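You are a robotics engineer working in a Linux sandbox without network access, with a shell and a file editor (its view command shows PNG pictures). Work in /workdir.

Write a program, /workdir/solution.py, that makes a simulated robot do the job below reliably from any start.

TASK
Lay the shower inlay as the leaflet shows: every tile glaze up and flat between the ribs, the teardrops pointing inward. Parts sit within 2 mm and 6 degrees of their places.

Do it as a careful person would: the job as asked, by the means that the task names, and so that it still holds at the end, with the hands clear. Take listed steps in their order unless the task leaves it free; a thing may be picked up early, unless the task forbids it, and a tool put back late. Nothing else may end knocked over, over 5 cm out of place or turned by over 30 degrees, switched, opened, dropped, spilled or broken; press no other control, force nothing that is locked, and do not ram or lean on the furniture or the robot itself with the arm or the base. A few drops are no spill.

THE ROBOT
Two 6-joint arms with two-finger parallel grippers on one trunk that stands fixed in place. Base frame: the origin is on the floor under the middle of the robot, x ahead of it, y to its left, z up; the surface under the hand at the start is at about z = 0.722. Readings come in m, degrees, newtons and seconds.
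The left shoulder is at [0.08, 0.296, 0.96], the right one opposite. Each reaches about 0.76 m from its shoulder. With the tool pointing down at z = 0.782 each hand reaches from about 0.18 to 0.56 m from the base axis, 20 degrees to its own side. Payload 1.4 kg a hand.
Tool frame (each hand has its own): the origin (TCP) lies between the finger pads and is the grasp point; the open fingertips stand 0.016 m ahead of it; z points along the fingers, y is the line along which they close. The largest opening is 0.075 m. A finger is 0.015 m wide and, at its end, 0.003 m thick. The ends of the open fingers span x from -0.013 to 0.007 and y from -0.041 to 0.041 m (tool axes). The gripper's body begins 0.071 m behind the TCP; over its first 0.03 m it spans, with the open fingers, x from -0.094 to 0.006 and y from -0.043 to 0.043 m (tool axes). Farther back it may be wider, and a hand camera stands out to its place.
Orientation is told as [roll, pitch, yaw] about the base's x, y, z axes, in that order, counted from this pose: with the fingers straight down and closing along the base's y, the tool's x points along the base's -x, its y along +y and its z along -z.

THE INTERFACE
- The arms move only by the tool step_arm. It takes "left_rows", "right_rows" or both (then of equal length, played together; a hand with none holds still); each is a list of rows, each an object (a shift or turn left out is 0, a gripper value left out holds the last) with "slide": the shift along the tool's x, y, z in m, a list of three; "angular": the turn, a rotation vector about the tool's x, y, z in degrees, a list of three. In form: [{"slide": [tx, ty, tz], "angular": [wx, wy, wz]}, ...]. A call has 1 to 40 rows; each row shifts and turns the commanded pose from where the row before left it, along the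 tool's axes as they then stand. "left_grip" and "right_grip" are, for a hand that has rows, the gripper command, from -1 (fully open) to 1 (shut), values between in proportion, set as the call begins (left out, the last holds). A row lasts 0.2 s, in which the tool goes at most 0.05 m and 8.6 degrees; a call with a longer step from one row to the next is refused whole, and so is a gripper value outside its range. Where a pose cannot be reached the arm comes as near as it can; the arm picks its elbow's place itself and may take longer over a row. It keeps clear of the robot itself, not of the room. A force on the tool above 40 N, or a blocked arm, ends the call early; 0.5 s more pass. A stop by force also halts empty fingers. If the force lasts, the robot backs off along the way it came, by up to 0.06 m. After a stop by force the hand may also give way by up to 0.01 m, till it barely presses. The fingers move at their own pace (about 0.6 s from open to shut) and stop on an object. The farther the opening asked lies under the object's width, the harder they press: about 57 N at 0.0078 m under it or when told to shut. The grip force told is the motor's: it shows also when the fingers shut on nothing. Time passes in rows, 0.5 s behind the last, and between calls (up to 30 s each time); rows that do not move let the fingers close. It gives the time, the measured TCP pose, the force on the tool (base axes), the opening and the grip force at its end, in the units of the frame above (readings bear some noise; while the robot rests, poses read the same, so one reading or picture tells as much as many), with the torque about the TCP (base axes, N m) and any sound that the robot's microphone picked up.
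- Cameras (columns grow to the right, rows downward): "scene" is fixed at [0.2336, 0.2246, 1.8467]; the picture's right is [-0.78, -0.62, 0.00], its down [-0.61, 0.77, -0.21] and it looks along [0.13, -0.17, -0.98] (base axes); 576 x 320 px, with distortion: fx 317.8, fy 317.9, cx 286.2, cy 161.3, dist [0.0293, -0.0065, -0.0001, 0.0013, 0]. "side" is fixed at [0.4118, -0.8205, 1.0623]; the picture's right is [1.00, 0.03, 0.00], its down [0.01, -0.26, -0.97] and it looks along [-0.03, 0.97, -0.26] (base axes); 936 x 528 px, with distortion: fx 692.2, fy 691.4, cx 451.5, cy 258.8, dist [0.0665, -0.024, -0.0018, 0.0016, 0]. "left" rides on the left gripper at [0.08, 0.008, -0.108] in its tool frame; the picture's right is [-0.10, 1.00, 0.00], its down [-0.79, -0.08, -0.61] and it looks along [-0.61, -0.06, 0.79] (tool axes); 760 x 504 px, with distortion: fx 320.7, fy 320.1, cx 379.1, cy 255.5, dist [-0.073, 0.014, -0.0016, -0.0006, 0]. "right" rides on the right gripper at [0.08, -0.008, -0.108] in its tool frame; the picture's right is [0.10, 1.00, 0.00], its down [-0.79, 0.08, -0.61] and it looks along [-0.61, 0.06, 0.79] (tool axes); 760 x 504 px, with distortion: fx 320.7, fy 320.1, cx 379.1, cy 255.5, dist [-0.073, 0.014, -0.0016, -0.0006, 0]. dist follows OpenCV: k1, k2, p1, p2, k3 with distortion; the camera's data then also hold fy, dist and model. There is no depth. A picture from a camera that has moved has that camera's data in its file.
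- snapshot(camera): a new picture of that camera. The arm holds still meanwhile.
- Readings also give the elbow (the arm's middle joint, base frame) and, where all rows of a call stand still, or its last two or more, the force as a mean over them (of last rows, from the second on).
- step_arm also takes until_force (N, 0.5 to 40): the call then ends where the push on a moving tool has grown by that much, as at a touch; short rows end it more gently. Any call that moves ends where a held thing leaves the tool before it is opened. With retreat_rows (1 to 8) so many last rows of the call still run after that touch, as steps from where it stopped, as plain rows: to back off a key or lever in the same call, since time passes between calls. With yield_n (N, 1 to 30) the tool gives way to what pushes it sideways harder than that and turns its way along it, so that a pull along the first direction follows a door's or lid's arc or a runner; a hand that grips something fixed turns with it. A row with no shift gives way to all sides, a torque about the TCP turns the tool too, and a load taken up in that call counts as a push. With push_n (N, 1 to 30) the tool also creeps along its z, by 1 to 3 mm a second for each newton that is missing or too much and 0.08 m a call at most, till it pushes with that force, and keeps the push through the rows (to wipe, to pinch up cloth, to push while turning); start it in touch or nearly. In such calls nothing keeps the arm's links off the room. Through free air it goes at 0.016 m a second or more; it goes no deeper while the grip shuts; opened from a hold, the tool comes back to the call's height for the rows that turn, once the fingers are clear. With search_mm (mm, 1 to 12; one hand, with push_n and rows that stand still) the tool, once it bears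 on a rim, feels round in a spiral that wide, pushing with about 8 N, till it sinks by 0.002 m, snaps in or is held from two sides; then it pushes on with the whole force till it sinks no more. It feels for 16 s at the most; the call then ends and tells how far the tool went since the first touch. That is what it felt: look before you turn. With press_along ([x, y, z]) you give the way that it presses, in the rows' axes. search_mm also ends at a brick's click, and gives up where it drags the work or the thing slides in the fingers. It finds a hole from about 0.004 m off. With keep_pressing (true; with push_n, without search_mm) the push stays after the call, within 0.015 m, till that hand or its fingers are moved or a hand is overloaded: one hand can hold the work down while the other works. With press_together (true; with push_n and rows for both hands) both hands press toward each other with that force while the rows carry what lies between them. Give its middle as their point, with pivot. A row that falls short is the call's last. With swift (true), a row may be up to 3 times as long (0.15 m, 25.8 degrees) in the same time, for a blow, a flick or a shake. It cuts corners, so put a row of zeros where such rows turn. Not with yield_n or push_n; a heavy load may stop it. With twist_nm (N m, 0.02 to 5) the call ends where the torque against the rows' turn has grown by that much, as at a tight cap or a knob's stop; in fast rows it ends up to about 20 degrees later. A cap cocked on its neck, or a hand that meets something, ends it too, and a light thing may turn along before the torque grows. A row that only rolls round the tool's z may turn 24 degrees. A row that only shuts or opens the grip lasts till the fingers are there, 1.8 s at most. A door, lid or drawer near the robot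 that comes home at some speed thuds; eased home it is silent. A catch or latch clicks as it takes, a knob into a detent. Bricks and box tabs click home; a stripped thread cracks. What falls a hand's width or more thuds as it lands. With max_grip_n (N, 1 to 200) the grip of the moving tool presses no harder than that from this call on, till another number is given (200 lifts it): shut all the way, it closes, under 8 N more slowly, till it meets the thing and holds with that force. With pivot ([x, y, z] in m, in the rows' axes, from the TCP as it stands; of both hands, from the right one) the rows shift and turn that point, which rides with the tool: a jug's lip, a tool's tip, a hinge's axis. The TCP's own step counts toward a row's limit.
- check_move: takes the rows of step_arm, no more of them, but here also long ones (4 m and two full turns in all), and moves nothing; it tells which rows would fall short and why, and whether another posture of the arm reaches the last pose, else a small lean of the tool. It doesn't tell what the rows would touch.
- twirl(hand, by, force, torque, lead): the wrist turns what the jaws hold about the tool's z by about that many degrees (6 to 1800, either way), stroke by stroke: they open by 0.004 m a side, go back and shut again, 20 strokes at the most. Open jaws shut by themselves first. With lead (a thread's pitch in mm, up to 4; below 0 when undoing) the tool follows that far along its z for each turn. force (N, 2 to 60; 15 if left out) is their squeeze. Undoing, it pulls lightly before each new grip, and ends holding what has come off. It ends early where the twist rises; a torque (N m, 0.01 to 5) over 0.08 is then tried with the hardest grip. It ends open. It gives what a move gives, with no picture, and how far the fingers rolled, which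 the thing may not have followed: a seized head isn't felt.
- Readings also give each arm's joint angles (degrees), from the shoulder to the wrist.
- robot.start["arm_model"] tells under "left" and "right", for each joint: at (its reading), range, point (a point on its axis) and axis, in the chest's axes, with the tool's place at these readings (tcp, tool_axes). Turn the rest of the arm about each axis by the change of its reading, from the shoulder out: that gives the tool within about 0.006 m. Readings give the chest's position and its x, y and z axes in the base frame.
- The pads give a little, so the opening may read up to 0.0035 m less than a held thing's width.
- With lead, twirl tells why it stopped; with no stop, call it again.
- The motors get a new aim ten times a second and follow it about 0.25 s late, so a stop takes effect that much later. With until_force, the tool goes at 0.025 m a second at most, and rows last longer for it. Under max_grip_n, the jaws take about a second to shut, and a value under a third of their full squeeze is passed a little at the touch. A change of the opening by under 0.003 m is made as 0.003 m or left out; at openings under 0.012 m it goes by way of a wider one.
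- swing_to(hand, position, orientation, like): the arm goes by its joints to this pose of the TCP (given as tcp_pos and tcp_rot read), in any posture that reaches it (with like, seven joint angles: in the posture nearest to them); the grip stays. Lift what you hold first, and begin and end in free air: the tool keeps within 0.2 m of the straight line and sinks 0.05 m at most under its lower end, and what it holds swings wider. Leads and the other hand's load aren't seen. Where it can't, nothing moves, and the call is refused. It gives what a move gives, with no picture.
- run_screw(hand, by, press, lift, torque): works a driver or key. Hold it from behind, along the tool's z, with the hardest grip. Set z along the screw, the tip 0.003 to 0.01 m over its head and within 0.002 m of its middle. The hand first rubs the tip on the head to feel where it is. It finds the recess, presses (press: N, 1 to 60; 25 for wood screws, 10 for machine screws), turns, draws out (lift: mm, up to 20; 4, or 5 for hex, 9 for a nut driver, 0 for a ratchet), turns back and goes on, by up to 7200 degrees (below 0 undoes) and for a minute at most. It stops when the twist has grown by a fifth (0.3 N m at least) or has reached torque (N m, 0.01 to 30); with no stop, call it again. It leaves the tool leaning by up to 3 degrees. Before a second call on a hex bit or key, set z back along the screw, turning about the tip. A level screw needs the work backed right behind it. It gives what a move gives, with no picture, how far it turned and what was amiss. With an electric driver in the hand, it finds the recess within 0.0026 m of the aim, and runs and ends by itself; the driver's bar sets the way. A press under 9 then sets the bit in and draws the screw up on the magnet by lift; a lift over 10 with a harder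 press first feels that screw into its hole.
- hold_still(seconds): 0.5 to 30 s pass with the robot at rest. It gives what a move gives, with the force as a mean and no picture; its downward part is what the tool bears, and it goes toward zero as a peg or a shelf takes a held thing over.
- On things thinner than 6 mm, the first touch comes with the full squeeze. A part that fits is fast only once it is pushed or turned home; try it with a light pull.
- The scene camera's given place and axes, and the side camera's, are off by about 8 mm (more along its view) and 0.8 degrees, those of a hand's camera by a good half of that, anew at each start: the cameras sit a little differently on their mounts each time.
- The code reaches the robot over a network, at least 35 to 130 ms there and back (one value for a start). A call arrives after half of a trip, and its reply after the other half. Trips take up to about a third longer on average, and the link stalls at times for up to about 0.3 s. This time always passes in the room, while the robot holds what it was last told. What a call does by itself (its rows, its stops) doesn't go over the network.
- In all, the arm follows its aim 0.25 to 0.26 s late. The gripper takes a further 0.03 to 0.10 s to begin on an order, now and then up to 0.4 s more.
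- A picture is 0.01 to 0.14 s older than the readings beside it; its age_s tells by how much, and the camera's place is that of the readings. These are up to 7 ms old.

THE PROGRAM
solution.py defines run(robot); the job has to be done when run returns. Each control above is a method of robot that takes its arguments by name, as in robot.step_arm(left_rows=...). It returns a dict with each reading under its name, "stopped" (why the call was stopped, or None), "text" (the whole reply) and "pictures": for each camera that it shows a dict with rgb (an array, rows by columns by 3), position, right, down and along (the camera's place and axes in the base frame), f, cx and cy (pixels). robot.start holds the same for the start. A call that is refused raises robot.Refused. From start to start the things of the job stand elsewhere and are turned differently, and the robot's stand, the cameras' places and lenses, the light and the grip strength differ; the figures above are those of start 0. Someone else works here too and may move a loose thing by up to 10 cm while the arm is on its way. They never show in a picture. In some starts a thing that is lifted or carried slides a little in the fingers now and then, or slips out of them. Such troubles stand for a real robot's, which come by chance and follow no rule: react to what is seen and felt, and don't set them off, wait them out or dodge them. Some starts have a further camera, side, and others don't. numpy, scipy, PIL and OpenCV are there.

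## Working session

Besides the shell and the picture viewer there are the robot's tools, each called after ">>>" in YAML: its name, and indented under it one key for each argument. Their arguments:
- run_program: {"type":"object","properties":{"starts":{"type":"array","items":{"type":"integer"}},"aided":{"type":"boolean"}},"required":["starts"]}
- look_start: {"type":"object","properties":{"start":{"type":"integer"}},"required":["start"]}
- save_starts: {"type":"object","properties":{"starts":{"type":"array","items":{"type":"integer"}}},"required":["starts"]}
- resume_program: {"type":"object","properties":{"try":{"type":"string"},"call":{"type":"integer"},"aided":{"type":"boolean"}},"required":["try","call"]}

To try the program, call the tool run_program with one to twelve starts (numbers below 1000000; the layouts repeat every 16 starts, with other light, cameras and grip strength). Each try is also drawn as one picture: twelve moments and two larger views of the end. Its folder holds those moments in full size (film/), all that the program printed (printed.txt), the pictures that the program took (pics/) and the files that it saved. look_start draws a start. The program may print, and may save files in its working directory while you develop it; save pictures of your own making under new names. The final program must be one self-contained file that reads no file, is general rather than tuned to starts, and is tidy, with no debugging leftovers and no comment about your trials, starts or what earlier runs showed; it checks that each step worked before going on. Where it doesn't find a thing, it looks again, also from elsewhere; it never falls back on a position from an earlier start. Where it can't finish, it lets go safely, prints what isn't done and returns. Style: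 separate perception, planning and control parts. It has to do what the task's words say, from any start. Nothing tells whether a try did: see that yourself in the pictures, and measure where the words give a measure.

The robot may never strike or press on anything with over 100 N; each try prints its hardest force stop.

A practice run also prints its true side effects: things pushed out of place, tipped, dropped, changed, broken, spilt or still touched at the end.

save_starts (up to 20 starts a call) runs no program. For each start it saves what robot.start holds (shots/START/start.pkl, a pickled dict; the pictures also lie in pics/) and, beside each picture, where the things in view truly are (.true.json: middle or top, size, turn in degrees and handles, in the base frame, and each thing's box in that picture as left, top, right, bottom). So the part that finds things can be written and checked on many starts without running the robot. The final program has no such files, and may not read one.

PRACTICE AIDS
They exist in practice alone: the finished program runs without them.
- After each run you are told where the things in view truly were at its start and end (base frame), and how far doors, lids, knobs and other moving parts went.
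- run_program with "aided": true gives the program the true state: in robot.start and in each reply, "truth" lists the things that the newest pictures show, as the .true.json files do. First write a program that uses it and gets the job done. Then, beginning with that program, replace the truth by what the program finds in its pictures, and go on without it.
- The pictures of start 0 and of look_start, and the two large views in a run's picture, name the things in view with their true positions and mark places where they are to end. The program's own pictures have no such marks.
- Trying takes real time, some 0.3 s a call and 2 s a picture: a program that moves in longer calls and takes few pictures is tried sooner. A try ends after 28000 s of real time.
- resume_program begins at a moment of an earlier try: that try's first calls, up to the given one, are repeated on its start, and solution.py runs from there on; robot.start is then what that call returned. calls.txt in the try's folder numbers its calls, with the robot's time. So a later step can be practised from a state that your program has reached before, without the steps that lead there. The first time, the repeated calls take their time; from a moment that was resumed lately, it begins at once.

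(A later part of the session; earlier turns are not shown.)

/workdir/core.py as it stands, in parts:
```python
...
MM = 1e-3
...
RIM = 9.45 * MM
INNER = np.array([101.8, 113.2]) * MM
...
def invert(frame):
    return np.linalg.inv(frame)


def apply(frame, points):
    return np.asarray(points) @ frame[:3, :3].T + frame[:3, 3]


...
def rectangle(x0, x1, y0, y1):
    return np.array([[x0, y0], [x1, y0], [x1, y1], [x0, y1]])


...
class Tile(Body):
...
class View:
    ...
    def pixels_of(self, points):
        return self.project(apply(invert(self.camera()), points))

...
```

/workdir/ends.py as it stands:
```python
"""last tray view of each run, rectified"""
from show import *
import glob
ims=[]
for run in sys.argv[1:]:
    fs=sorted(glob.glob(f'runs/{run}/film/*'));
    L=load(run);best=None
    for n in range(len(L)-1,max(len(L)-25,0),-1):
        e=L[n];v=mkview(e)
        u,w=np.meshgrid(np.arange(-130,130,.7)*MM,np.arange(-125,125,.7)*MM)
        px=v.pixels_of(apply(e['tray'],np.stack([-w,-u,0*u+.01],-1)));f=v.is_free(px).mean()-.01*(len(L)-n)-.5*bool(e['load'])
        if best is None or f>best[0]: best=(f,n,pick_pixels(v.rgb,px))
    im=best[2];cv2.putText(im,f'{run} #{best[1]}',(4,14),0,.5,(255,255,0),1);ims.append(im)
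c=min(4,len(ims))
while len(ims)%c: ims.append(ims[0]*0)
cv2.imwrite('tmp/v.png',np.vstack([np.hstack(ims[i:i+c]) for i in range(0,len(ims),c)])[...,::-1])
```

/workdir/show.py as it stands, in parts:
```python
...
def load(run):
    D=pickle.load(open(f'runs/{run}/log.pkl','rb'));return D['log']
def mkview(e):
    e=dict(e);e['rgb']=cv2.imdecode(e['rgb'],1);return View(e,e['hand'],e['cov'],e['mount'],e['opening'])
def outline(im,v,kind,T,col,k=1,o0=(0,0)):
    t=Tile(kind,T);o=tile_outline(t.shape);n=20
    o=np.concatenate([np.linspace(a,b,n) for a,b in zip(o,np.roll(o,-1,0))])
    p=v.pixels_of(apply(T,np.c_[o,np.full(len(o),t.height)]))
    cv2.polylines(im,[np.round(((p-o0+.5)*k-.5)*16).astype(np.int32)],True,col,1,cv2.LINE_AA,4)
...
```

View /workdir/runs/017_start0/film.png

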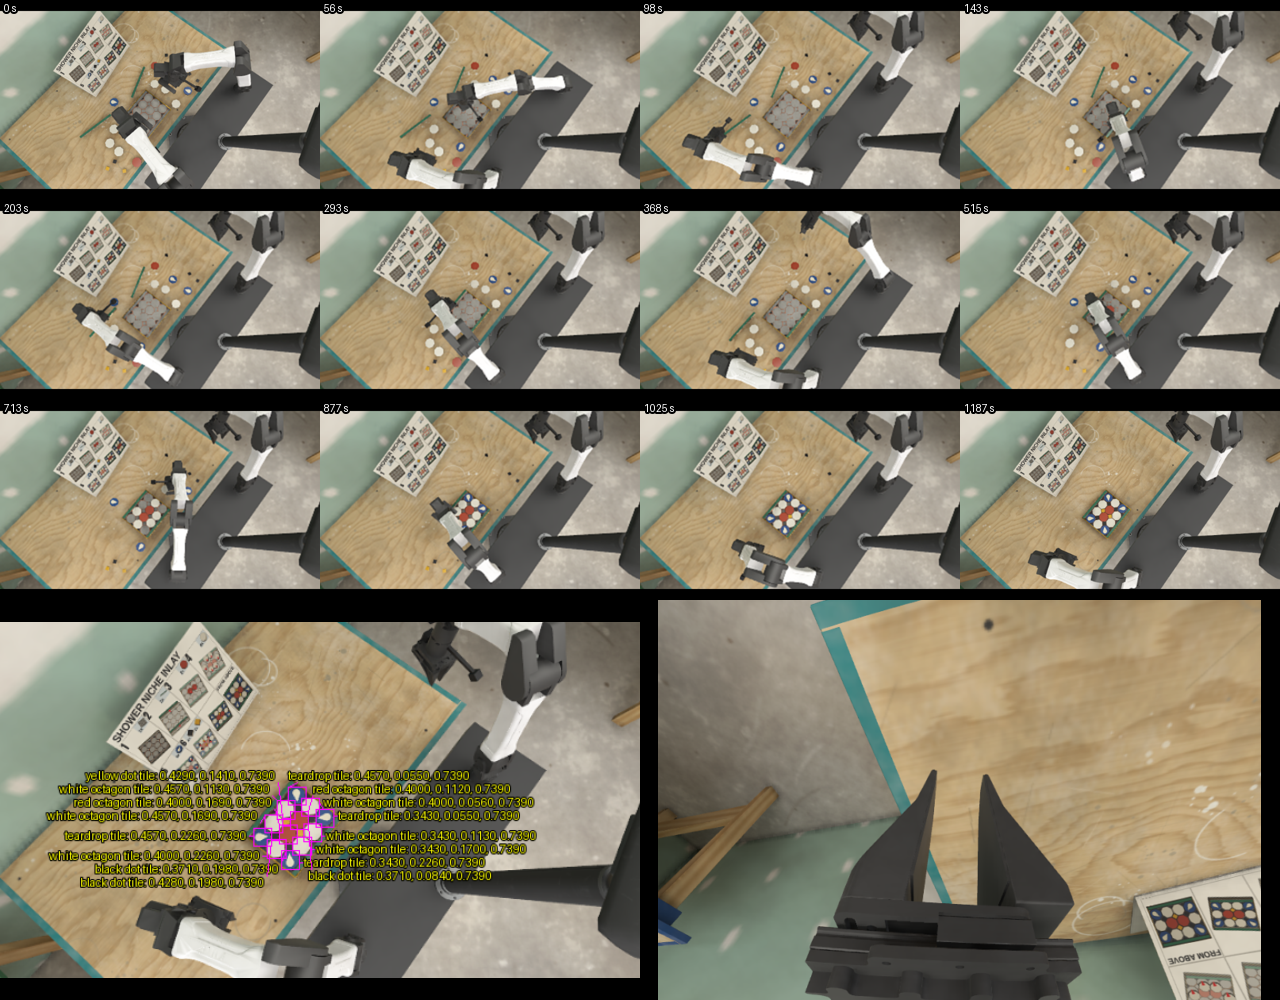

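```bash
cd /workdir && sed -n 36,100p runs/017_start0/log.txt | cut -c1-190
```

```text
    adjust [  0.06   0.08   0.44  -1.07  -2.15 -15.7 ] lag [-1.05  1.82  0.13] F [-0.5  0.1  0.3]
  #13 l sure10 s0 d[ 0.    0.06 -0.06  0.2   0.59  0.1 ] z6.6 e31
    adjust [-0.04 -0.18 -0.22  2.29 -0.52  1.89] lag [0.12 1.35 0.95] F [-2.1  0.1  2. ]
  #14 l sure10 s0 d[-0.01  0.05 -0.06  0.25  0.89  0.19] z9.2 e29
  took 13.9 40.4 grip [ 51.14   0.   -10.17] [-180.      0.06    0.01]
  #15 l sure11 s2 d[ 0.23  0.06  0.03 -1.47  1.45  0.66] z49.5 e114 load 0.97/116 g[ 50.62  -0.04 -10.01][-179.77    0.37    0.01] w13.6
    adjust [ -0.56  -0.23  -0.32   1.62  -2.74 -10.83] lag [0.68 1.62 0.5 ] F [ 0.1 -0.2 -0.6]
  #16 l sure11 s1 d[ 0.08  0.02 -0.   -1.25  0.34  0.04] z38.7 e115 load 0.98/116 g[ 50.62  -0.04 -10.01][-179.77    0.37    0.01] w13.6
  steer True z 13.0 err [ 0.94 -0.58  0.91] [ 0.1   0.43 -0.24]
    adjust [ 0.    0.   -0.08 -0.62 -0.7  -7.46] lag [-0.39  1.62 -0.23] F [-0.8  0.1 -0.3]
  #17 l sure11 s0 d[ 0.04  0.05 -0.09 -0.94  0.17  0.13] z30.6 e116 load 0.97/116 g[ 50.62  -0.04 -10.01][-179.77    0.37    0.01] w13.6
  steer True z 6.0 err [ 0.43  0.48 -0.19] [ 0.01  0.43 -0.23]
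    adjust [ 0.    0.   -0.01 -0.06  2.83 -0.  ] lag [-0.97  0.91 -0.63] F [-0.4  0.1 -2.3]
  #18 l sure11 s9 d[ 0.07  0.19 -0.32 -1.79 -0.53 -0.08] z30.0 e116 load 0.96/104 g[ 50.62  -0.04 -10.01][-179.77    0.37    0.01] w13.6
    adjust [-0.   -0.    0.07  1.    1.25  0.  ] lag [-1.47  0.36 -0.83] F [ 0.  -1.7 -1.4]
  #19 l sure11 s1 d[ 0.    0.07 -0.08 -1.23  0.1   0.36] z29.9 e116 load 0.95/104 g[ 50.62  -0.04 -10.01][-179.77    0.37    0.01] w13.6
    adjust [-0.    0.    0.05  0.5   0.94  0.  ] lag [-1.48 -0.29 -0.96] F [ 0.1 -0.2 -2.1]
  #20 l sure11 s2 d[ 0.03  0.08 -0.15 -1.22 -0.19  0.05] z29.7 e116 load 0.97/116 g[ 50.62  -0.04 -10.01][-179.77    0.37    0.01] w13.6
    adjust [ 0.   -0.    0.02  0.16  0.99  0.  ] lag [-0.94 -1.11 -1.27] F [-1.1  0.5 -1.4]
  #21 l sure11 s1 d[-0.03  0.06 -0.12 -0.92 -0.09  0.22] z29.6 e116 load 0.97/116 g[ 50.62  -0.04 -10.01][-179.77    0.37    0.01] w13.6
    adjust [-0.   -0.    0.02 -0.36  1.01 -0.  ] lag [-0.65 -2.05 -0.97] F [ 0.4 -2.4 -1.3]
  #22 l sure11 s1 d[ 0.08  0.17 -0.09 -0.98  0.14  0.01] z29.8 e116 load 0.98/116 g[ 50.62  -0.04 -10.01][-179.77    0.37    0.01] w13.6
    adjust [-0.   -0.    0.02 -0.29  1.01 -0.  ] lag [-0.39 -2.71 -0.69] F [ 1.2 -2.3 -1.3]
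  #23 l sure11 s1 d[-0.04  0.12 -0.16 -1.1  -0.29  0.12] z30.0 e116 load 0.97/116 g[ 50.62  -0.04 -10.01][-179.77    0.37    0.01] w13.6
    adjust [-0.   -0.    0.05 -0.28  1.03  0.  ] lag [ 0.06 -3.36 -0.52] F [ 0.9 -2.5 -0.4]
  #24 l sure11 s2 d[-0.03  0.11 -0.13 -1.13 -0.46  0.08] z30.3 e116 load 0.98/116 g[ 50.62  -0.04 -10.01][-179.77    0.37    0.01] w13.6
    adjust [ 1.12  0.03  0.04 -0.37  0.81 -1.2 ] lag [ 0.6  -4.25 -0.89] F [-1.7 -2.2  1.5]
  #25 l sure11 s3 d[-0.08  0.03 -0.05 -0.68 -0.32  0.49] z28.9 e116 load 0.97/116 g[ 50.62  -0.04 -10.01][-179.77    0.37    0.01] w13.6
    adjust [ 0.6  -0.01 -0.   -0.64  0.98 -0.64] lag [ 1.01 -5.17 -0.91] F [-0.9 -1.9  2.3]
  #26 l sure11 s2 d[-0.07  0.05 -0.14 -1.11 -0.4   0.21] z28.3 e116 load 0.95/116 g[ 50.62  -0.04 -10.01][-179.77    0.37    0.01] w13.6
    adjust [-0.    0.    0.09 -0.56  1.09  0.  ] lag [ 1.7  -6.08 -1.22] F [ 0.5 -3.8  1.8]
  #27 l sure11 s7 d[ 0.02  0.08 -0.12 -1.12 -0.59 -0.08] z27.9 e116 load 0.94/116 g[ 50.62  -0.04 -10.01][-179.77    0.37    0.01] w13.6
  steer False z 5.5 err [-1.49 -0.94 -3.09] [-0.15 -0.36 -0.28]
TROUBLE the tile did not come to its place
  #28 l sure11 s6 d[ 0.24  0.11  0.14 -0.52  1.92  0.28] z48.1 e114 load 0.93/116 g[ 50.62  -0.04 -10.01][-179.77    0.37    0.01] w13.6
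    adjust [ 0.    0.   -0.03  0.55 -2.19 -9.69] lag [-0.1   0.33 -0.49] F [ 0.3 -0.1 -0.5]
  #29 l sure11 s1 d[ 0.12  0.12  0.02 -0.97  1.1   0.18] z38.5 e114 load 0.92/102 g[ 50.62  -0.04 -10.01][-179.77    0.37    0.01] w13.6
  steer True z 13.0 err [0.79 0.03 0.67] [0.09 0.41 0.51]
    adjust [ 0.   -0.   -0.04 -0.16 -0.58 -7.24] lag [-0.15  0.41 -0.75] F [-0.8  0.2 -0.6]
  #30 l sure11 s1 d[ 0.08  0.08 -0.02 -1.04  0.72  0.1 ] z31.0 e115 load 0.94/116 g[ 50.62  -0.04 -10.01][-179.77    0.37    0.01] w13.6
  steer True z 6.0 err [0.38 0.03 0.09] [0.08 0.39 0.49]
    adjust [ 0.    0.   -0.04 -0.41  2.85  0.  ] lag [-0.98 -0.61 -1.04] F [ 1.8 -0.8 -1.9]
  #31 l sure11 s5 d[ 0.09  0.16 -0.18 -1.12 -0.3  -0.12] z30.4 e115 load 0.94/100 g[ 50.62  -0.04 -10.01][-179.77    0.37    0.01] w13.6
    adjust [ 0.   -0.   -0.02  0.69  1.97 -0.  ] lag [-1.25 -1.31 -0.65] F [ 1.1 -0.8 -1.9]
  #32 l sure11 s2 d[-0.01  0.06 -0.19 -1.16 -0.32  0.14] z30.9 e115 load 0.92/101 g[ 50.62  -0.04 -10.01][-179.77    0.37    0.01] w13.6
    adjust [-0.    0.    0.01  0.48  1.04  0.  ] lag [-0.13 -1.96 -0.58] F [-1.4 -1.1 -0.5]
  #33 l sure11 s2 d[-0.05  0.09 -0.13 -1.61 -0.31  0.26] z31.2 e115 load 0.94/116 g[ 50.62  -0.04 -10.01][-179.77    0.37    0.01] w13.6
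    adjust [ 0.    0.   -0.05 -0.22  1.07  0.  ] lag [ 0.33 -2.99 -1.  ] F [ 0.7 -2.2 -0.5]
  #34 l sure11 s1 d[ 0.04  0.11 -0.05 -1.31  0.12  0.13] z30.7 e115 load 0.94/116 g[ 50.62  -0.04 -10.01][-179.77    0.37    0.01] w13.6
    adjust [ 0.   -0.   -0.01 -0.5   1.1   0.  ] lag [ 0.66 -3.94 -1.71] F [-0.4 -3.4 -1. ]
  #35 l sure11 s2 d[ 0.04  0.13 -0.05 -0.88  0.17  0.15] z30.0 e116 load 0.93/116 g[ 50.62  -0.04 -10.01][-179.77    0.37    0.01] w13.6
    adjust [ 0.6  -0.21  0.   -0.76  0.99 -0.64] lag [ 0.97 -4.98 -1.46] F [ 0.  -1.8  0.7]
  #36 l sure11 s2 d[-0.03  0.03 -0.08 -0.72  0.06  0.31] z29.5 e116 load 0.94/116 g[ 50.62  -0.04 -10.01][-179.77    0.37    0.01] w13.6
    adjust [ 0.   -0.    0.14 -0.67  1.16  0.  ] lag [ 1.45 -5.83 -2.46] F [ 1.4 -2.4 -1.5]
  #37 l sure11 s3 d[-0.07  0.08 -0.09 -0.66 -0.32 -0.02] z28.4 e116 load 0.95/116 g[ 50.62  -0.04 -10.01][-179.77    0.37    0.01] w13.6
    adjust [ 0.55  0.18  0.19 -0.53  1.07  2.22] lag [ 2.09 -6.2  -2.58] F [ 1.1 -1.4 -2.6]
  #38 l sure11 s9 d[-0.04  0.05 -0.08 -0.84 -0.59  0.  ] z30.3 e116 load 0.92/116 g[ 50.62  -0.04 -10.01][-179.77    0.37    0.01] w13.6
    adjust [ 0.56  0.3  -0.01 -0.77  0.97 -0.6 ] lag [ 2.44 -7.19 -1.45] F [ 1.5 -2.  -1.7]
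  #39 l sure11 s2 d[-0.08  0.01 -0.03 -0.66  0.14  0.19] z30.9 e116 load 0.93/116 g[ 50.62  -0.04 -10.01][-179.77    0.37    0.01] w13.6
    adjust [ 0.   -0.    0.06 -0.7   1.08  0.  ] lag [ 2.74 -8.07 -1.95] F [ 1.8 -2.1 -0.4]
  #40 l sure11 s1 d[-0.03  0.03 -0.06 -0.71  0.02  0.2 ] z30.6 e116 load 0.95/116 g[ 50.62  -0.04 -10.01][-179.77    0.37    0.01] w13.6
  steer False z 5.5 err [-1.55 -0.92 -0.56] [-0.13 -0.58 -0.42]
TROUBLE the tile did not come to its place
  #41 l sure11 s4 d[ 0.23  0.2   0.09 -1.02  1.08  0.19] z48.3 e114 load 0.93/116 g[ 50.62  -0.04 -10.01][-179.77    0.37    0.01] w13.6
    adjust [ 0.    0.   -0.23  0.8  -2.59 -9.91] lag [-0.27  1.74 -0.72] F [ 0.1  0.7 -0.8]
```

```bash
cd /workdir && python ends.py 017_start0 017_start1 017_start3 017_start6 017_start9 017_start11
```

```text
(no output)
```

View /workdir/tmp/v.png

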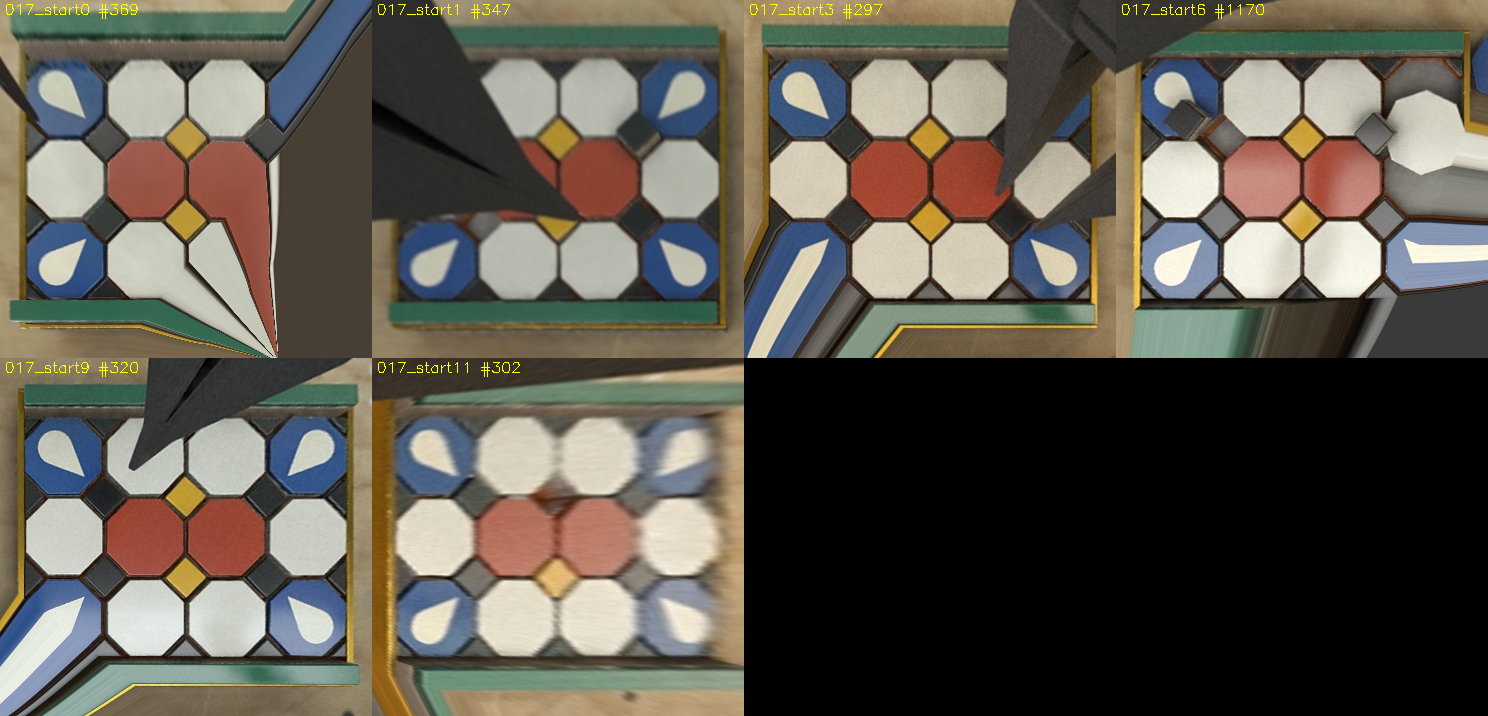

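```bash
cd /workdir && for s in 0 1 3 6 9 11; do echo == $s; awk '/PLAN take green/{print substr($0,1,150)} /PLAN take red/{exit} /steer|took|TROUBLE|CHECK/{print}' runs/017_start$s/log.txt | grep -v "steer True z 1[3-9]\|TROUBLE the tile did" | cut -c1-150 | head -34; done
```

```text
== 0
PLAN take green left 1.68 [593.07 404.51 722.  ] [-102.54   -0.      0.  ] grasp [180.  -0.  -8.] [50.6  0.1  8.5] 27.2 green tile at (-94, 0) mm in t
  took 13.9 40.4 grip [ 51.14   0.   -10.17] [-180.      0.06    0.01]
  steer True z 6.0 err [ 0.43  0.48 -0.19] [ 0.01  0.43 -0.23]
  steer False z 5.5 err [-1.49 -0.94 -3.09] [-0.15 -0.36 -0.28]
  steer True z 6.0 err [0.38 0.03 0.09] [0.08 0.39 0.49]
  steer False z 5.5 err [-1.55 -0.92 -0.56] [-0.13 -0.58 -0.42]
  steer True z 6.0 err [-1.   -0.71  1.47] [ 0.01  0.32 -0.08]
  steer False z 5.5 err [-1.59 -1.52 -2.37] [-0.02 -1.05 -0.4 ]
  steer True z -10.9 err [-1.53 -0.97  0.54] [ 0.01  0.05 -0.04]
PLAN take green left 0.60 [557.4  354.84 722.  ] [-89.86  -0.     0.  ] grasp [-0. -5.  0.] [-51.3   0.    9.5] 27.2 green tile at (-94, 0) mm in the 
  took 13.6 35.5 grip [51.7   0.   -3.43] [-0.    4.99 -0.  ]
  steer True z 6.0 err [ 0.36 -0.09  0.81] [ 0.07 -0.4  -0.34]
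  steer True z 5.5 err [-0.21 -0.25  0.37] [ 0.   -0.05 -0.43]
  steer True z 1.5 err [-0.5   0.43  0.02] [ 0.09  0.55 -0.08]
CHECK green tile at (-94, 0) mm in the tray 1 filled 72 2
PLAN take green left 2.66 [579.16  19.07 722.  ] [-70.32  -0.     0.  ] grasp [-0. 10.  8.] [-78.2   0.1   8.5] 27.2 green tile at (94, 0) mm in the t
  took 13.6 40.2 grip [ 75.67   0.   -23.02] [ -0.   -10.04   0.01]
  steer True z 6.0 err [0.4  0.28 0.78] [-0.08 -0.32 -0.24]
  steer False z 5.5 err [ 1.88  0.59 -0.61] [-0.16  0.32  0.12]
  steer True z 6.0 err [ 0.29 -0.41  1.55] [-0.11 -0.4  -0.22]
  steer False z 5.5 err [ 1.93  0.45 -2.58] [ 0.11  0.85 -0.16]
  steer True z 6.0 err [ 0.86 -0.52  0.5 ] [-0.04 -0.68 -0.28]
  steer False z 5.5 err [ 2.    0.26 -2.19] [-0.    0.83 -0.18]
  steer True z -10.9 err [-3.34 -0.68 -0.68] [ 0.09 -0.13  0.11]
PLAN take green left 0.61 [559.5  377.93 722.  ] [89.9 -0.   0. ] grasp [180.  -5.   0.] [51.3 -0.   9.5] 27.2 green tile at (94, 0) mm in the tray 0.
  took 13.6 36.6 grip [50.96  0.   -5.11] [180.    -4.89   0.  ]
  steer True z 6.0 err [ 0.09 -0.3  -0.67] [ 0.13  0.26 -0.05]
  steer True z 5.5 err [-0.02 -0.07 -0.85] [-0.08 -0.47  0.32]
  steer True z 1.5 err [ 0.83 -0.66  0.29] [ 0.04 -0.15  0.03]
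CHECK green tile at (94, 0) mm in the tray 0 filled 141 2
== 1
PLAN take green left 4.89 [682.79 246.23 722.  ] [-89.23  -0.     0.  ] grasp [-0. -0. 26.] [-50.6   0.5   8.5] 27.2 green tile at (-94, 0) mm in the 
  took 13.7 36.2 grip [ 51.63   0.   -15.24] [0.   0.04 0.55]
  steer True z 6.0 err [ 0.41  0.18 -0.17] [-0.24 -0.5  -0.14]
  steer False z 5.5 err [ 1.41  0.57 -0.57] [-0.03  0.5   0.11]
  steer True z 6.0 err [-0.62  0.15  0.37] [ 0.18 -0.24 -0.41]
  steer False z 5.5 err [ 1.51  0.48 -3.04] [-0.01  0.65  0.25]
  steer True z 6.0 err [-1.23  0.81  0.49] [-0.07 -0.19 -0.62]
  steer False z 5.5 err [ 1.52  0.42 -1.78] [-0.04  0.79  0.19]
  steer True z -10.9 err [0.2  0.34 1.38] [ 0.01 -0.34 -0.2 ]
PLAN take green left 0.90 [509.26 472.63 722.  ] [ 0.05 -0.    0.  ] grasp [-0. -5.  0.] [-51.3   0.    9.5] 27.2 green tile at (-94, 0) mm in the tra
  took 13.3 36.4 grip [51.06  0.   -2.72] [0.   5.19 0.  ]
  steer True z 6.0 err [ 0.18 -0.09 -0.51] [ 0.14 -0.43  0.14]
  steer True z 5.5 err [ 0.49 -0.66 -0.84] [ 0.06 -0.06  0.25]
  steer True z 1.5 err [-0.19  0.65  0.97] [ 0.16  0.67 -0.22]
CHECK green tile at (-94, 0) mm in the tray 1 filled 68 2
PLAN take green right 11.58 [729.17 -31.76 722.  ] [64.39 -0.    0.  ] grasp [ -0.  40. -15.] [-89.4  -0.5   7.5] 27.2 [ 540.38 -396.48] 6.1s t 263.3
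  took 13.3 38.1 grip [ 59.86   0.   -64.45] [  0.06 -40.21  -0.07]
  steer True z -10.9 err [-0.78  0.01  1.1 ] [-0.16 -0.78  0.71]
PLAN take green right 6.65 [ 540.78 -396.09  722.  ] [44.69 -0.    0.  ] grasp [-0. 20.  0.] [-76.7   0.    9.5] 27.2 green tile at (94, 0) mm in the 
  took 13.3 38.3 grip [ 67.51   0.   -34.58] [  0.   -20.16  -0.  ]
  steer True z 7.5 err [-0.34  0.59 -0.82] [ 0.03 -0.24 -0.2 ]
  steer True z 7.0 err [ 0.07  1.18 -1.48] [-0.09  0.11 -0.04]
  steer False z 3.0 err [ 0.11 -2.02  6.26] [-0.12 -0.14 -0.45]
  steer True z 7.5 err [ 0.29 -1.56  1.22] [ 0.07 -0.26 -0.27]
  steer True z 7.0 err [-0.44  0.72 -0.38] [-0.07  0.23  0.31]
  steer True z 3.0 err [-0.88 -1.01  1.17] [ 0.12 -0.46 -0.09]
CHECK green tile at (94, 0) mm in the tray 0 filled 106 2
== 3
PLAN take green left 0.63 [527.24 309.29 722.  ] [-71.96  -0.     0.  ] grasp [-0. -5.  0.] [-51.3   0.    9.5] 27.2 green tile at (-94, 0) mm in the 
  took 13.4 42.3 grip [52.24  0.   -4.54] [-0.  5.  0.]
  steer True z 6.0 err [ 0.12  1.05 -0.09] [-0.1  -0.55 -0.07]
  steer True z 5.5 err [ 0.02 -0.59 -0.53] [-0.11 -0.4  -0.15]
  steer True z 1.5 err [ 0.55 -0.16  1.28] [ 0.39  0.73 -0.05]
CHECK green tile at (-94, 0) mm in the tray 1 filled 21 2
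PLAN take green right 2.55 [ 611.37 -180.31  722.  ] [-96.43  -0.     0.  ] grasp [180.   5. -15.] [64.3  0.5  7.5] 27.2 green tile at (94, 0) mm in t
  took 13.4 42.6 grip [ 63.72   0.   -14.84] [-179.99    4.53    0.08]
  steer True z 6.0 err [0.68 0.05 0.37] [-0.07  0.31 -0.02]
  steer True z 5.5 err [ 0.08 -0.67 -1.42] [ 0.06  0.07 -0.03]
  steer False z 1.5 err [ 1.56 -0.44  2.51] [-0.09  0.77  0.18]
  steer True z 6.0 err [-0.01 -0.11  0.85] [-0.31 -0.68  0.07]
  steer True z 5.5 err [0.38 0.56 0.71] [ 0.16 -0.39 -0.3 ]
  steer True z 1.5 err [0.53 0.37 0.58] [ 0.09 -1.05 -0.06]
CHECK green tile at (94, 0) mm in the tray 0 filled 52 2
== 6
PLAN take green left 6.02 [699.83 292.94 722.  ] [-1.36 -0.    0.  ] grasp [-0. 20.  0.] [-91.7   0.    9.5] 27.2 green tile at (94, 0) mm in the tray
  took 13.1 42.8 grip [ 83.79   0.   -39.24] [  0.   -19.99   0.  ]
  steer True z 7.0 err [ 1.17 -0.48  0.33] [-0.07 -0.4  -0.04]
  steer True z 6.5 err [ 0.16  0.04 -0.09] [ 0.01 -0.1  -0.02]
  steer True z 2.5 err [-0.27 -0.04  0.49] [-0.13  0.99 -0.18]
CHECK green tile at (94, 0) mm in the tray 0 filled 25 2
PLAN take green right 2.70 [ 637.91 -255.66  722.  ] [85.46 -0.    0.  ] grasp [ -0.   5. -15.] [-64.3  -0.5   7.5] 27.2 green tile at (-94, 0) mm in 
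TROUBLE the tile is not where it was
TROUBLE no tile can be had
TROUBLE no tile can be had
PLAN take green right 3.81 [ 645.13 -171.81  722.  ] [-94.27  -0.     0.  ] grasp [180.  10. -15.] [48.2  0.5  7.5] 27.2 green tile at (-94, 0) mm in 
  took 13.4 41.9 grip [ 46.56   0.   -17.45] [-179.98    9.99    0.09]
  steer True z 6.0 err [ 0.84  0.47 -0.69] [-0.1   0.36  0.28]
  steer False z 5.5 err [0.87 1.24 0.68] [0.06 0.55 0.16]
  steer True z 6.0 err [0.48 0.47 1.34] [-0.28  0.59 -0.  ]
  steer True z 5.5 err [-0.45 -0.08 -1.03] [-0.01  0.55  0.04]
  steer False z 1.5 err [-0.07  0.27  3.48] [-0.18  0.06  0.16]
  steer True z 6.0 err [-0.44  0.58  0.88] [-0.02  0.33 -0.01]
  steer True z 5.5 err [-0.22 -0.05 -1.54] [ 0.08  0.23 -0.17]
  steer False z 1.5 err [0.67 1.28 2.95] [ 0.09 -0.31  0.21]
  steer True z -10.9 err [2.56 0.23 0.89] [ 0.07 -0.07 -0.09]
PLAN take green right 1.87 [ 509.29 -322.28  722.  ] [-45.08  -0.     0.  ] grasp [-0.  5.  0.] [-64.3   0.    9.5] 27.2 green tile at (-94, 0) mm in 
  took 13.4 45.3 grip [ 63.21   0.   -13.85] [-0.  -5.1 -0. ]
  steer True z 6.0 err [0.17 0.05 1.04] [ 0.15  0.08 -0.14]
  steer True z 5.5 err [0.56 0.14 0.68] [ 0.14  0.36 -0.11]
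  steer False z 1.5 err [ 0.28 -2.65  2.72] [-0.04  0.06 -0.8 ]
  steer True z 6.0 err [-0.06 -0.12  1.13] [ 0.01 -0.13  0.16]
  steer True z 5.5 err [ 0.39 -0.08  0.64] [ 0.02 -0.12  0.26]
  steer False z 1.5 err [ 0.22 -2.73  2.85] [ 0.09  0.2  -1.06]
  steer True z 6.0 err [ 0.43 -0.36  0.59] [ 0.06 -0.38  0.02]
  steer True z 5.5 err [ 0.41  0.33 -1.32] [ 0.   -0.15  0.12]
  steer True z 1.5 err [-0.22 -0.8   1.81] [-0.06 -0.04 -0.42]
CHECK green tile at (-94, 0) mm in the tray 1 filled 127 2
== 9
PLAN take green right 0.56 [ 516.1  -231.53  722.  ] [89.33 -0.    0.  ] grasp [-0. -5.  0.] [-51.3   0.    9.5] 27.2 green tile at (-94, 0) mm in the
  took 13.4 43.2 grip [53.19  0.   -4.35] [-0.    4.99 -0.  ]
TROUBLE the right hand did not get there
PLAN take green right 0.83 [ 516.45 -234.86  722.  ] [89.09 -0.    0.  ] grasp [ -0. -10.   0.] [-52.    0.    9.5] 27.2 green tile at (-94, 0) mm in 
  took 13.4 42.8 grip [53.52  0.   -0.01] [ 0.   10.02  0.  ]
  steer True z 6.0 err [-0.63  0.23  1.55] [-0.05 -0.34 -0.42]
  steer True z 5.5 err [-0.7  -0.37  0.09] [ 0.15 -0.16  0.04]
  steer False z 1.5 err [-2.34 -0.19  5.21] [ 0.01 -0.89  0.27]
  steer True z 6.0 err [-0.18 -0.32  0.27] [0.09 0.2  0.03]
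  steer True z 5.5 err [ 0.76  0.13 -1.16] [0.14 0.41 0.09]
  steer True z 1.5 err [ 0.38 -0.37  0.01] [-0.22  0.64  0.53]
CHECK green tile at (-94, 0) mm in the tray 1 filled 43 2
PLAN take green left 1.00 [538.5  299.37 722.  ] [71.82 -0.    0.  ] grasp [180.  -5.   0.] [51.3 -0.   9.5] 27.2 green tile at (94, 0) mm in the tray
  took 13.4 42.1 grip [51.14  0.   -4.56] [-180.     -5.06   -0.  ]
  steer True z 6.0 err [-0.82 -0.35  1.56] [-0.14  0.53 -0.67]
  steer False z 5.5 err [1.44 0.43 5.61] [0.27 1.04 0.28]
  steer True z 6.0 err [-2.26 -0.26 -1.08] [-0.36 -0.5  -0.63]
  steer True z 5.5 err [-0.8  -0.33 -0.82] [-0.35 -0.42  0.07]
  steer False z 1.5 err [-0.1   0.48  6.27] [ 0.42 -0.28 -0.27]
  steer True z 6.0 err [-0.56 -1.07 -0.29] [-0.1  -0.67  0.53]
  steer True z 5.5 err [-0.15 -0.86 -0.73] [-0.08 -0.29 -0.21]
  steer False z 1.5 err [ 0.13 -0.52  6.69] [ 0.16  0.04 -0.21]
  steer False z -10.9 err [-0.26 -2.93  4.57] [ 0.14 -0.64 -0.59]
  steer False z -10.9 err [-1.58 -2.07  4.41] [ 0.29 -0.07 -0.61]
PLAN take green left 0.77 [505.04 139.38 722.  ] [90.29 -0.    0.  ] grasp [180.  -5.   0.] [51.3 -0.   9.5] 27.2 green tile at (94, 0) mm in the tray
  took 13.4 42.8 grip [51.09  0.   -3.48] [180.    -4.93  -0.  ]
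  steer True z 6.0 err [0.61 0.02 0.23] [ 0.01  0.68 -0.13]
  steer True z 5.5 err [ 0.27  0.21 -1.17] [-0.06 -0.49 -0.11]
  steer True z 1.5 err [ 0.67 -0.86  0.98] [ 0.01 -0.58 -0.26]
CHECK green tile at (94, 0) mm in the tray 0 filled 104 3
== 11
PLAN take green right 5.65 [ 681.82 -259.24  722.  ] [72.02 -0.    0.  ] grasp [ -0.  20. -15.] [-76.7  -0.5   7.5] 27.2 green tile at (94, 0) mm in t
TROUBLE the tile is not where it was
PLAN take green left 4.86 [715.73 281.05 722.  ] [47.85 -0.    0.  ] grasp [-0. 35. -8.] [-89.9  -0.1   8.5] 27.2 [562.26 383.02] 7.1s t 211.0
  took 13.2 38.8 grip [ 66.48   0.   -58.79] [  0.01 -35.31  -0.01]
  steer True z -10.9 err [-0.31  0.27 -0.1 ] [ 0.08 -0.93 -0.31]
PLAN take green left 0.77 [562.38 377.79 722.  ] [89.87 -0.    0.  ] grasp [180.  -5.   0.] [51.3 -0.   9.5] 27.2 green tile at (-94, 0) mm in the tra
  took 13.4 37.5 grip [54.24  0.   -8.28] [-180.     -4.86    0.  ]
  steer True z 6.0 err [ 0.06 -0.11  1.42] [-0.02  0.48 -0.2 ]
  steer True z 5.5 err [-0.56  0.57 -0.89] [-0.06  0.21 -0.16]
  steer False z 1.5 err [ 1.26 -0.54  5.71] [ 0.01  0.17 -0.29]
  steer True z 6.0 err [ 0.03 -0.01  1.05] [-0.05  0.22 -0.19]
  steer True z 5.5 err [ 0.29 -0.18 -0.42] [-0.16 -0.   -0.18]
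  steer False z 1.5 err [ 1.54 -0.39  5.74] [-0.02  0.29 -0.53]
  steer True z 6.0 err [ 1.02 -0.1   1.55] [ 0.12  0.47 -0.27]
  steer True z 5.5 err [-0.09 -0.85  0.61] [-0.2   0.07  0.06]
  steer False z 1.5 err [ 1.88 -1.75  7.52] [ 0.02  0.72 -0.77]
  steer True z -10.9 err [-0.58 -0.02  0.34] [-0.13  0.17 -0.04]
PLAN take green left 0.73 [411.07 376.98 722.  ] [89.78 -0.    0.  ] grasp [180.  -5.   0.] [51.3 -0.   9.5] 27.2 green tile at (-94, 0) mm in the tra
  took 13.4 43.7 grip [53.17  0.   -5.59] [180.    -4.75  -0.  ]
  steer True z 6.0 err [0.23 0.05 0.2 ] [ 0.18  0.39 -0.  ]
  steer True z 5.5 err [-0.03  0.08 -0.79] [ 0.05  0.09 -0.04]
  steer True z 1.5 err [ 0.3  -0.5  -0.16] [-0.01 -0.05  0.23]
CHECK green tile at (-94, 0) mm in the tray 1 filled 73 3
PLAN take green right 5.37 [ 682.9  -179.04  722.  ] [56.92 -0.    0.  ] grasp [ -0.  15. -15.] [-77.4  -0.5   7.5] 27.2 green tile at (94, 0) mm in t
TROUBLE the tile is not where it was
PLAN take green right 5.11 [ 666.58 -201.07  722.  ] [57.12 -0.    0.  ] grasp [ -0.  10. -15.] [-78.2  -0.5   7.5] 27.2 green tile at (94, 0) mm in t
  took 13.4 37.1 grip [ 76.43   0.   -23.76] [ 0.01 -9.64 -0.09]
  steer True z 7.0 err [-0.16 -0.67  0.59] [ 0.08 -0.25 -0.16]
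  steer True z 6.5 err [ 0.28 -0.71  1.81] [-0.04  0.2  -0.12]
  steer True z 2.5 err [-0.24 -0.91  0.61] [ 0.2   0.6  -0.05]
CHECK green tile at (94, 0) mm in the tray 0 filled 96 3
```

```bash
cd /workdir && sed -n 58,105p runs/017_start11/log.txt | sed 's/ w13.*//; s/sure11 //' | cut -c1-150; echo; sed -n 52,82p runs/017_start9/log.txt | sed 's/ w13.*//; s/sure11 //'| cut -c1-150
```

```text
PLAN take green left 0.77 [562.38 377.79 722.  ] [89.87 -0.    0.  ] grasp [180.  -5.   0.] [51.3 -0.   9.5] 27.2 green tile at (-94, 0) mm in the tra
  #29 l sure10 s1 d[ 0.2  -0.1   0.12  0.34 -0.64 -0.48] z55.3 e38 loose 20 missing 
  #30 l sure10 s0 d[ 0.06 -0.09  0.   -0.31 -1.31 -0.39] z24.3 e41
    adjust [ -0.33   0.45  -0.2   -0.57   0.03 -14.82] lag [0.99 0.65 0.87] F [-2.8 -0.1  0.1]
  #31 l sure10 s1 d[-0.04  0.01  0.01 -0.49 -1.6  -0.74] z7.2 e39
    adjust [ 0.27 -0.34  0.12  0.16  0.89  1.6 ] lag [-0.22 -0.41 -1.92] F [ 1.6  0.7 -0.5]
  #32 l sure10 s1 d[ 0.02 -0.04  0.05 -0.21 -1.33 -0.53] z5.8 e41
    adjust [ 0.32 -0.28  0.18  1.14  1.53  3.7 ] lag [ 0.46  0.58 -0.8 ] F [ 1.5 -0.6 -0.2]
  #33 l sure10 s0 d[ 0.07 -0.01  0.02 -0.34 -1.38 -0.43] z10.3 e40
  took 13.4 37.5 grip [54.24  0.   -8.28] [-180.     -4.86    0.  ]
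  #34 l s0 d[ 0.21  0.01  0.02 -0.   -0.62  0.16] z52.1 e38 load 0.86/116 g[53.97 -0.01 -8.15][179.86  -4.69  -0.  ]
    adjust [ -0.     0.     0.18  -0.62  -1.19 -10.79] lag [1.11 2.05 0.57] F [ 0.3 -0.1 -0.8]
  #35 l s0 d[ 0.1   0.    0.05 -0.32 -1.15 -0.44] z41.2 e38 load 0.91/118 g[53.97 -0.01 -8.15][179.86  -4.69  -0.  ]
  steer True z 13.0 err [ 0.29 -0.33  0.62] [ 0.04  0.43 -0.11]
    adjust [-0.   -0.   -0.04 -0.41 -0.21 -7.22] lag [1.02 2.26 1.39] F [ 1.  -0.6  0.8]
  #36 l s0 d[ 0.16 -0.09  0.02 -0.13 -1.36 -0.24] z34.9 e39 load 0.88/118 g[53.97 -0.01 -8.15][179.86  -4.69  -0.  ]
  steer True z 6.0 err [ 0.06 -0.11  1.42] [-0.02  0.48 -0.2 ]
    adjust [ 0.    0.    0.   -0.37  3.12  0.  ] lag [ 1.28  1.37 -0.7 ] F [ 2.4 -2.5 -1.5]
  #37 l s6 d[ 0.12  0.   -0.15 -1.27 -2.13 -0.74] z32.4 e40 load 0.89/118 g[53.97 -0.01 -8.15][179.86  -4.69  -0.  ]
    adjust [ 0.    0.    0.06  0.49  1.26 -0.  ] lag [ 0.88  1.59 -0.71] F [ 0.9 -1.8 -1.4]
  #38 l s2 d[ 0.17 -0.05 -0.08 -0.47 -1.54 -0.81] z32.1 e41 load 0.91/118 g[53.97 -0.01 -8.15][179.86  -4.69  -0.  ]
  steer True z 5.5 err [-0.56  0.57 -0.89] [-0.06  0.21 -0.16]
    adjust [ 2.37  0.08  0.04  0.46 -0.3  -5.42] lag [0.11 1.31 2.7 ] F [-1.2  3.1  1.4]
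  #39 l s5 d[ 0.04  0.01  0.26  1.03 -0.34  0.25] z31.2 e36 load 0.87/118 g[53.43 -0.09 -7.85][179.93  -4.16  -0.01]
    adjust [-0.   -0.   -0.04 -0.34 -0.82 -5.09] lag [0.41 2.14 6.53] F [ 1.6 -1.6  7.3]
  #40 l s9 d[ 0.07 -0.11  0.04  0.24 -1.19  0.93] z31.1 e36 load 0.88/117 g[53.43 -0.09 -7.85][179.93  -4.16  -0.01]
  steer False z 1.5 err [ 1.26 -0.54  5.71] [ 0.01  0.17 -0.29]
TROUBLE the tile did not come to its place
  #41 l s2 d[ 0.16 -0.07 -0.13 -0.57 -1.89 -0.76] z50.0 e38 load 0.89/117 g[53.43 -0.09 -7.85][179.93  -4.16  -0.01]
    adjust [ 0.    0.   -0.14  0.21  0.04 -9.57] lag [0.56 0.92 0.33] F [ 0.7 -1.4 -0.7]
  #42 l s1 d[ 0.14 -0.01  0.04 -0.02 -0.67 -0.46] z40.1 e39 load 0.89/117 g[53.43 -0.09 -7.85][179.93  -4.16  -0.01]
  steer True z 13.0 err [-0.28 -0.13  0.17] [-0.04  0.32 -0.08]
    adjust [-0.    0.    0.02 -0.2   0.2  -6.82] lag [0.59 1.4  1.24] F [ 1.1 -2.1  0.5]
  #43 l s1 d[ 0.15 -0.01 -0.01 -0.35 -1.36 -0.35] z34.0 e40 load 0.89/117 g[53.43 -0.09 -7.85][179.93  -4.16  -0.01]
  steer True z 6.0 err [ 0.03 -0.01  1.05] [-0.05  0.22 -0.19]
    adjust [ 0.    0.    0.03 -0.27  3.16  0.  ] lag [ 0.94  1.37 -0.15] F [ 0.2 -1.6 -0.7]
  #44 l s4 d[ 0.09 -0.07 -0.15 -0.65 -2.02 -0.77] z32.4 e41 load 0.87/117 g[53.43 -0.09 -7.85][179.93  -4.16  -0.01]
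    adjust [-0.    0.    0.14 -0.1   0.77  0.  ] lag [ 1.04  0.6  -0.15] F [ 0.8 -1.5 -1.1]
  #45 l s1 d[ 0.1  -0.08 -0.02  0.1  -1.24 -0.53] z32.4 e41 load 0.84/117 g[53.43 -0.09 -7.85][179.93  -4.16  -0.01]
    adjust [-0.    0.    0.13 -0.11  0.74  0.  ] lag [ 1.04  0.87 -0.35] F [ 3.1 -2.1 -1.3]
  #46 l s1 d[ 0.11 -0.1  -0.   -0.06 -1.05 -0.76] z32.0 e42 load 0.85/117 g[53.43 -0.09 -7.85][179.93  -4.16  -0.01]
  steer True z 5.5 err [ 0.29 -0.18 -0.42] [-0.16 -0.   -0.18]
    adjust [ 2.57  0.08  0.11 -0.   -0.92 -6.05] lag [0.11 1.47 3.09] F [-2.5  2.8  4.2]
  #47 l s6 d[ 0.01 -0.05  0.12  0.67 -0.75  0.73] z31.0 e37 load 0.86/117 g[53.43 -0.09 -7.85][179.93  -4.16  -0.01]
    adjust [ 0.49 -0.2  -0.1  -0.21 -0.95 -4.89] lag [0.61 2.89 7.18] F [ 1.3 -0.7  8.7]
  #48 l s9 d[ 0.11 -0.12 -0.11 -0.36 -1.68  0.63] z31.0 e37 load 0.91/117 g[53.43 -0.09 -7.85][179.93  -4.16  -0.01]
  steer False z 1.5 err [ 1.54 -0.39  5.74] [-0.02  0.29 -0.53]
TROUBLE the tile did not come to its place

    adjust [  0.01   0.18   0.18  -0.58   0.12 -13.5 ] lag [ 0.02 -0.87  0.99] F [-0.5 -0.5  0.5]
  #24 r s1 d[-0.08  0.02 -0.07  0.55 -0.06 -0.56] z9.1 e49
  took 13.4 42.8 grip [53.52  0.   -0.01] [ 0.   10.02  0.  ]
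  #25 r s2 d[-0.09 -0.18 -0.2   0.47 -1.18 -0.08] z48.3 e76 load 0.97/115 g[53.55 -0.33  0.14][-0.26  9.6   0.05]
    adjust [  0.    -0.     0.29  -1.02   0.91 -10.8 ] lag [ 1.19 -0.43  0.76] F [ 0.5 -0.7 -0.4]
  #26 r s1 d[-0.09 -0.08 -0.08  0.91 -0.18 -0.58] z37.3 e77 load 0.96/116 g[53.55 -0.33  0.14][-0.26  9.6   0.05]
  steer True z 13.0 err [-0.52 -0.44  0.45] [-0.37 -0.4  -0.41]
    adjust [-0.   -0.    0.28 -0.73  0.39 -7.05] lag [ 0.77 -0.73  1.81] F [ 0.7 -2.4  1.9]
  #27 r s1 d[-0.02 -0.07 -0.14  0.76 -0.27 -0.24] z31.5 e77 load 0.89/116 g[53.55 -0.33  0.14][-0.26  9.6   0.05]
  steer True z 6.0 err [-0.63  0.23  1.55] [-0.05 -0.34 -0.42]
    adjust [ 0.    0.    0.05 -0.26 -2.55 -1.92] lag [1.15 0.15 1.02] F [-0.1  0.5 -0.9]
  #28 r s3 d[-0.05  0.02  0.1  -0.24  0.43 -0.34] z28.9 e78 load 0.87/116 g[53.55 -0.33  0.14][-0.26  9.6   0.05]
    adjust [-0.   -0.   -0.01  0.12 -1.04  0.  ] lag [1.04 1.02 0.4 ] F [-0.2  0.4  0.2]
  #29 r s2 d[-0.06 -0.05  0.03  0.44  0.24 -0.51] z28.0 e78 load 0.86/116 g[53.55 -0.33  0.14][-0.26  9.6   0.05]
    adjust [-0.    0.   -0.02  0.08 -1.    0.  ] lag [ 1.58  1.15 -0.51] F [ 1.3  1.1 -0.3]
  #30 r s2 d[-0.08 -0.    0.01  0.23  0.45 -0.66] z26.9 e79 load 0.79/116 g[53.55 -0.33  0.14][-0.26  9.6   0.05]
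    adjust [-0.   -0.   -0.04  0.   -0.81  2.66] lag [ 1.37  2.09 -1.88] F [ 1.2  3.  -2. ]
  #31 r s1 d[-0.02 -0.06  0.02  0.55  0.16 -0.59] z28.1 e79 load 0.79/116 g[53.55 -0.33  0.14][-0.26  9.6   0.05]
    adjust [-0.    0.   -0.02  0.07 -0.82 -0.  ] lag [ 1.33  2.63 -1.9 ] F [-0.5  0.7 -1.1]
  #32 r s1 d[ 0.03 -0.03 -0.01  0.43  0.28 -0.17] z28.4 e79 load 0.82/116 g[53.55 -0.33  0.14][-0.26  9.6   0.05]
    adjust [-0.36  0.5  -0.02  0.17 -0.77 -0.38] lag [ 1.75  1.72 -0.23] F [-0.9 -1.6 -1.7]
  #33 r s1 d[-0.02 -0.09  0.04  0.16  0.37 -0.48] z29.4 e78 load 0.89/116 g[53.55 -0.33  0.14][-0.26  9.6   0.05]
  steer True z 5.5 err [-0.7  -0.37  0.09] [ 0.15 -0.16  0.04]
    adjust [-2.41 -0.01 -0.11 -0.14  1.06 -6.36] lag [0.81 0.6  3.6 ] F [-0.6 -1.9  5.3]
  #34 r s4 d[ 0.07 -0.07 -0.12  1.48 -0.1   0.2 ] z26.9 e75 load 0.93/116 g[53.55 -0.33  0.14][-0.26  9.6   0.05]
    adjust [-0.   -0.    0.04 -0.08  1.98 -3.93] lag [ 0.7  -0.85  6.88] F [-1.6 -0.8 11.2]
  #35 r s9 d[-0.12 -0.05 -0.08  0.87 -0.3   0.5 ] z27.0 e74 load 0.90/116 g[53.55 -0.33  0.14][-0.26  9.6   0.05]
    adjust [ 0.    0.    0.03 -0.08  2.08 -4.43] lag [ 1.04 -2.94 10.47] F [ 0.3  1.1 17.2]
  #36 r s15 d[-0.14 -0.09 -0.03  0.55  0.03  0.8 ] z27.0 e74 load 0.91/116 g[53.55 -0.33  0.14][-0.26  9.6   0.05]
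  steer False z 1.5 err [-2.34 -0.19  5.21] [ 0.01 -0.89  0.27]
TROUBLE the tile did not come to its place
```

```bash
cd /workdir && cat > z3.py <<'E'
from show import *
ims=[]
for a in sys.argv[1:]:
    run,ns=a.split(':');L=load(run)
    for n in map(int,ns.split(',')):
        e=L[n];v=mkview(e);k,T=e['load'][:2];t=Tile(k,T)
        g=invert(e['hand'])@T;end=np.sign(invert(g)[0,3])
        col=[]
        for s in (end,-end):
            c=v.pixels_of(apply(T,(s*.1125,0,.012)));x0,y0=int(c[0])-40,int(c[1])-30;K=5
            x0=np.clip(x0,0,680);y0=np.clip(y0,0,444)
            im=cv2.resize(v.rgb[y0:y0+60,x0:x0+80],None,fx=K,fy=K,interpolation=cv2.INTER_CUBIC)
            im=np.clip(im*1.3,0,255).astype(np.uint8)
            outline(im,v,k,T,(255,0,0),K,(x0,y0))
            o=rectangle(-1,1,-1,1)*INNER;o=np.concatenate([np.linspace(a,b,60) for a,b in zip(o,np.roll(o,-1,0))])
            p=v.pixels_of(apply(e['tray'],np.c_[o,np.full(len(o),RIM)]));cv2.polylines(im,[np.round(((p-(x0,y0)+.5)*K-.5)*16).astype(np.int32)],True,(0,255,255),1,cv2.LINE_AA,4)
            cv2.putText(im,f'{run[4:]} {n}',(4,18),0,.6,(255,255,0),2);col.append(im)
            print(run,n,'near' if s==end else 'far',apply(invert(e['tray'])@T,(s*.1125,0,0))/MM)
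        ims.append(np.vstack(col))
cv2.imwrite('tmp/v.png',np.hstack(ims)[...,::-1])
E
python z3.py 017_start11:38,40 017_start9:36 017_start0:23
```

```text
017_start11 38 near [-94.67 112.8    4.64]
017_start11 38 far [ -94.89 -111.99   14.41]
017_start11 40 near [-93.56 114.46   7.21]
017_start11 40 far [ -93.52 -110.54    6.53]
017_start9 36 near [ -93.91 -115.54    6.71]
017_start9 36 far [-93.97 109.43   3.22]
017_start0 23 near [-93.65 111.92   4.24]
017_start0 23 far [ -93.96 -112.67   17.82]
```

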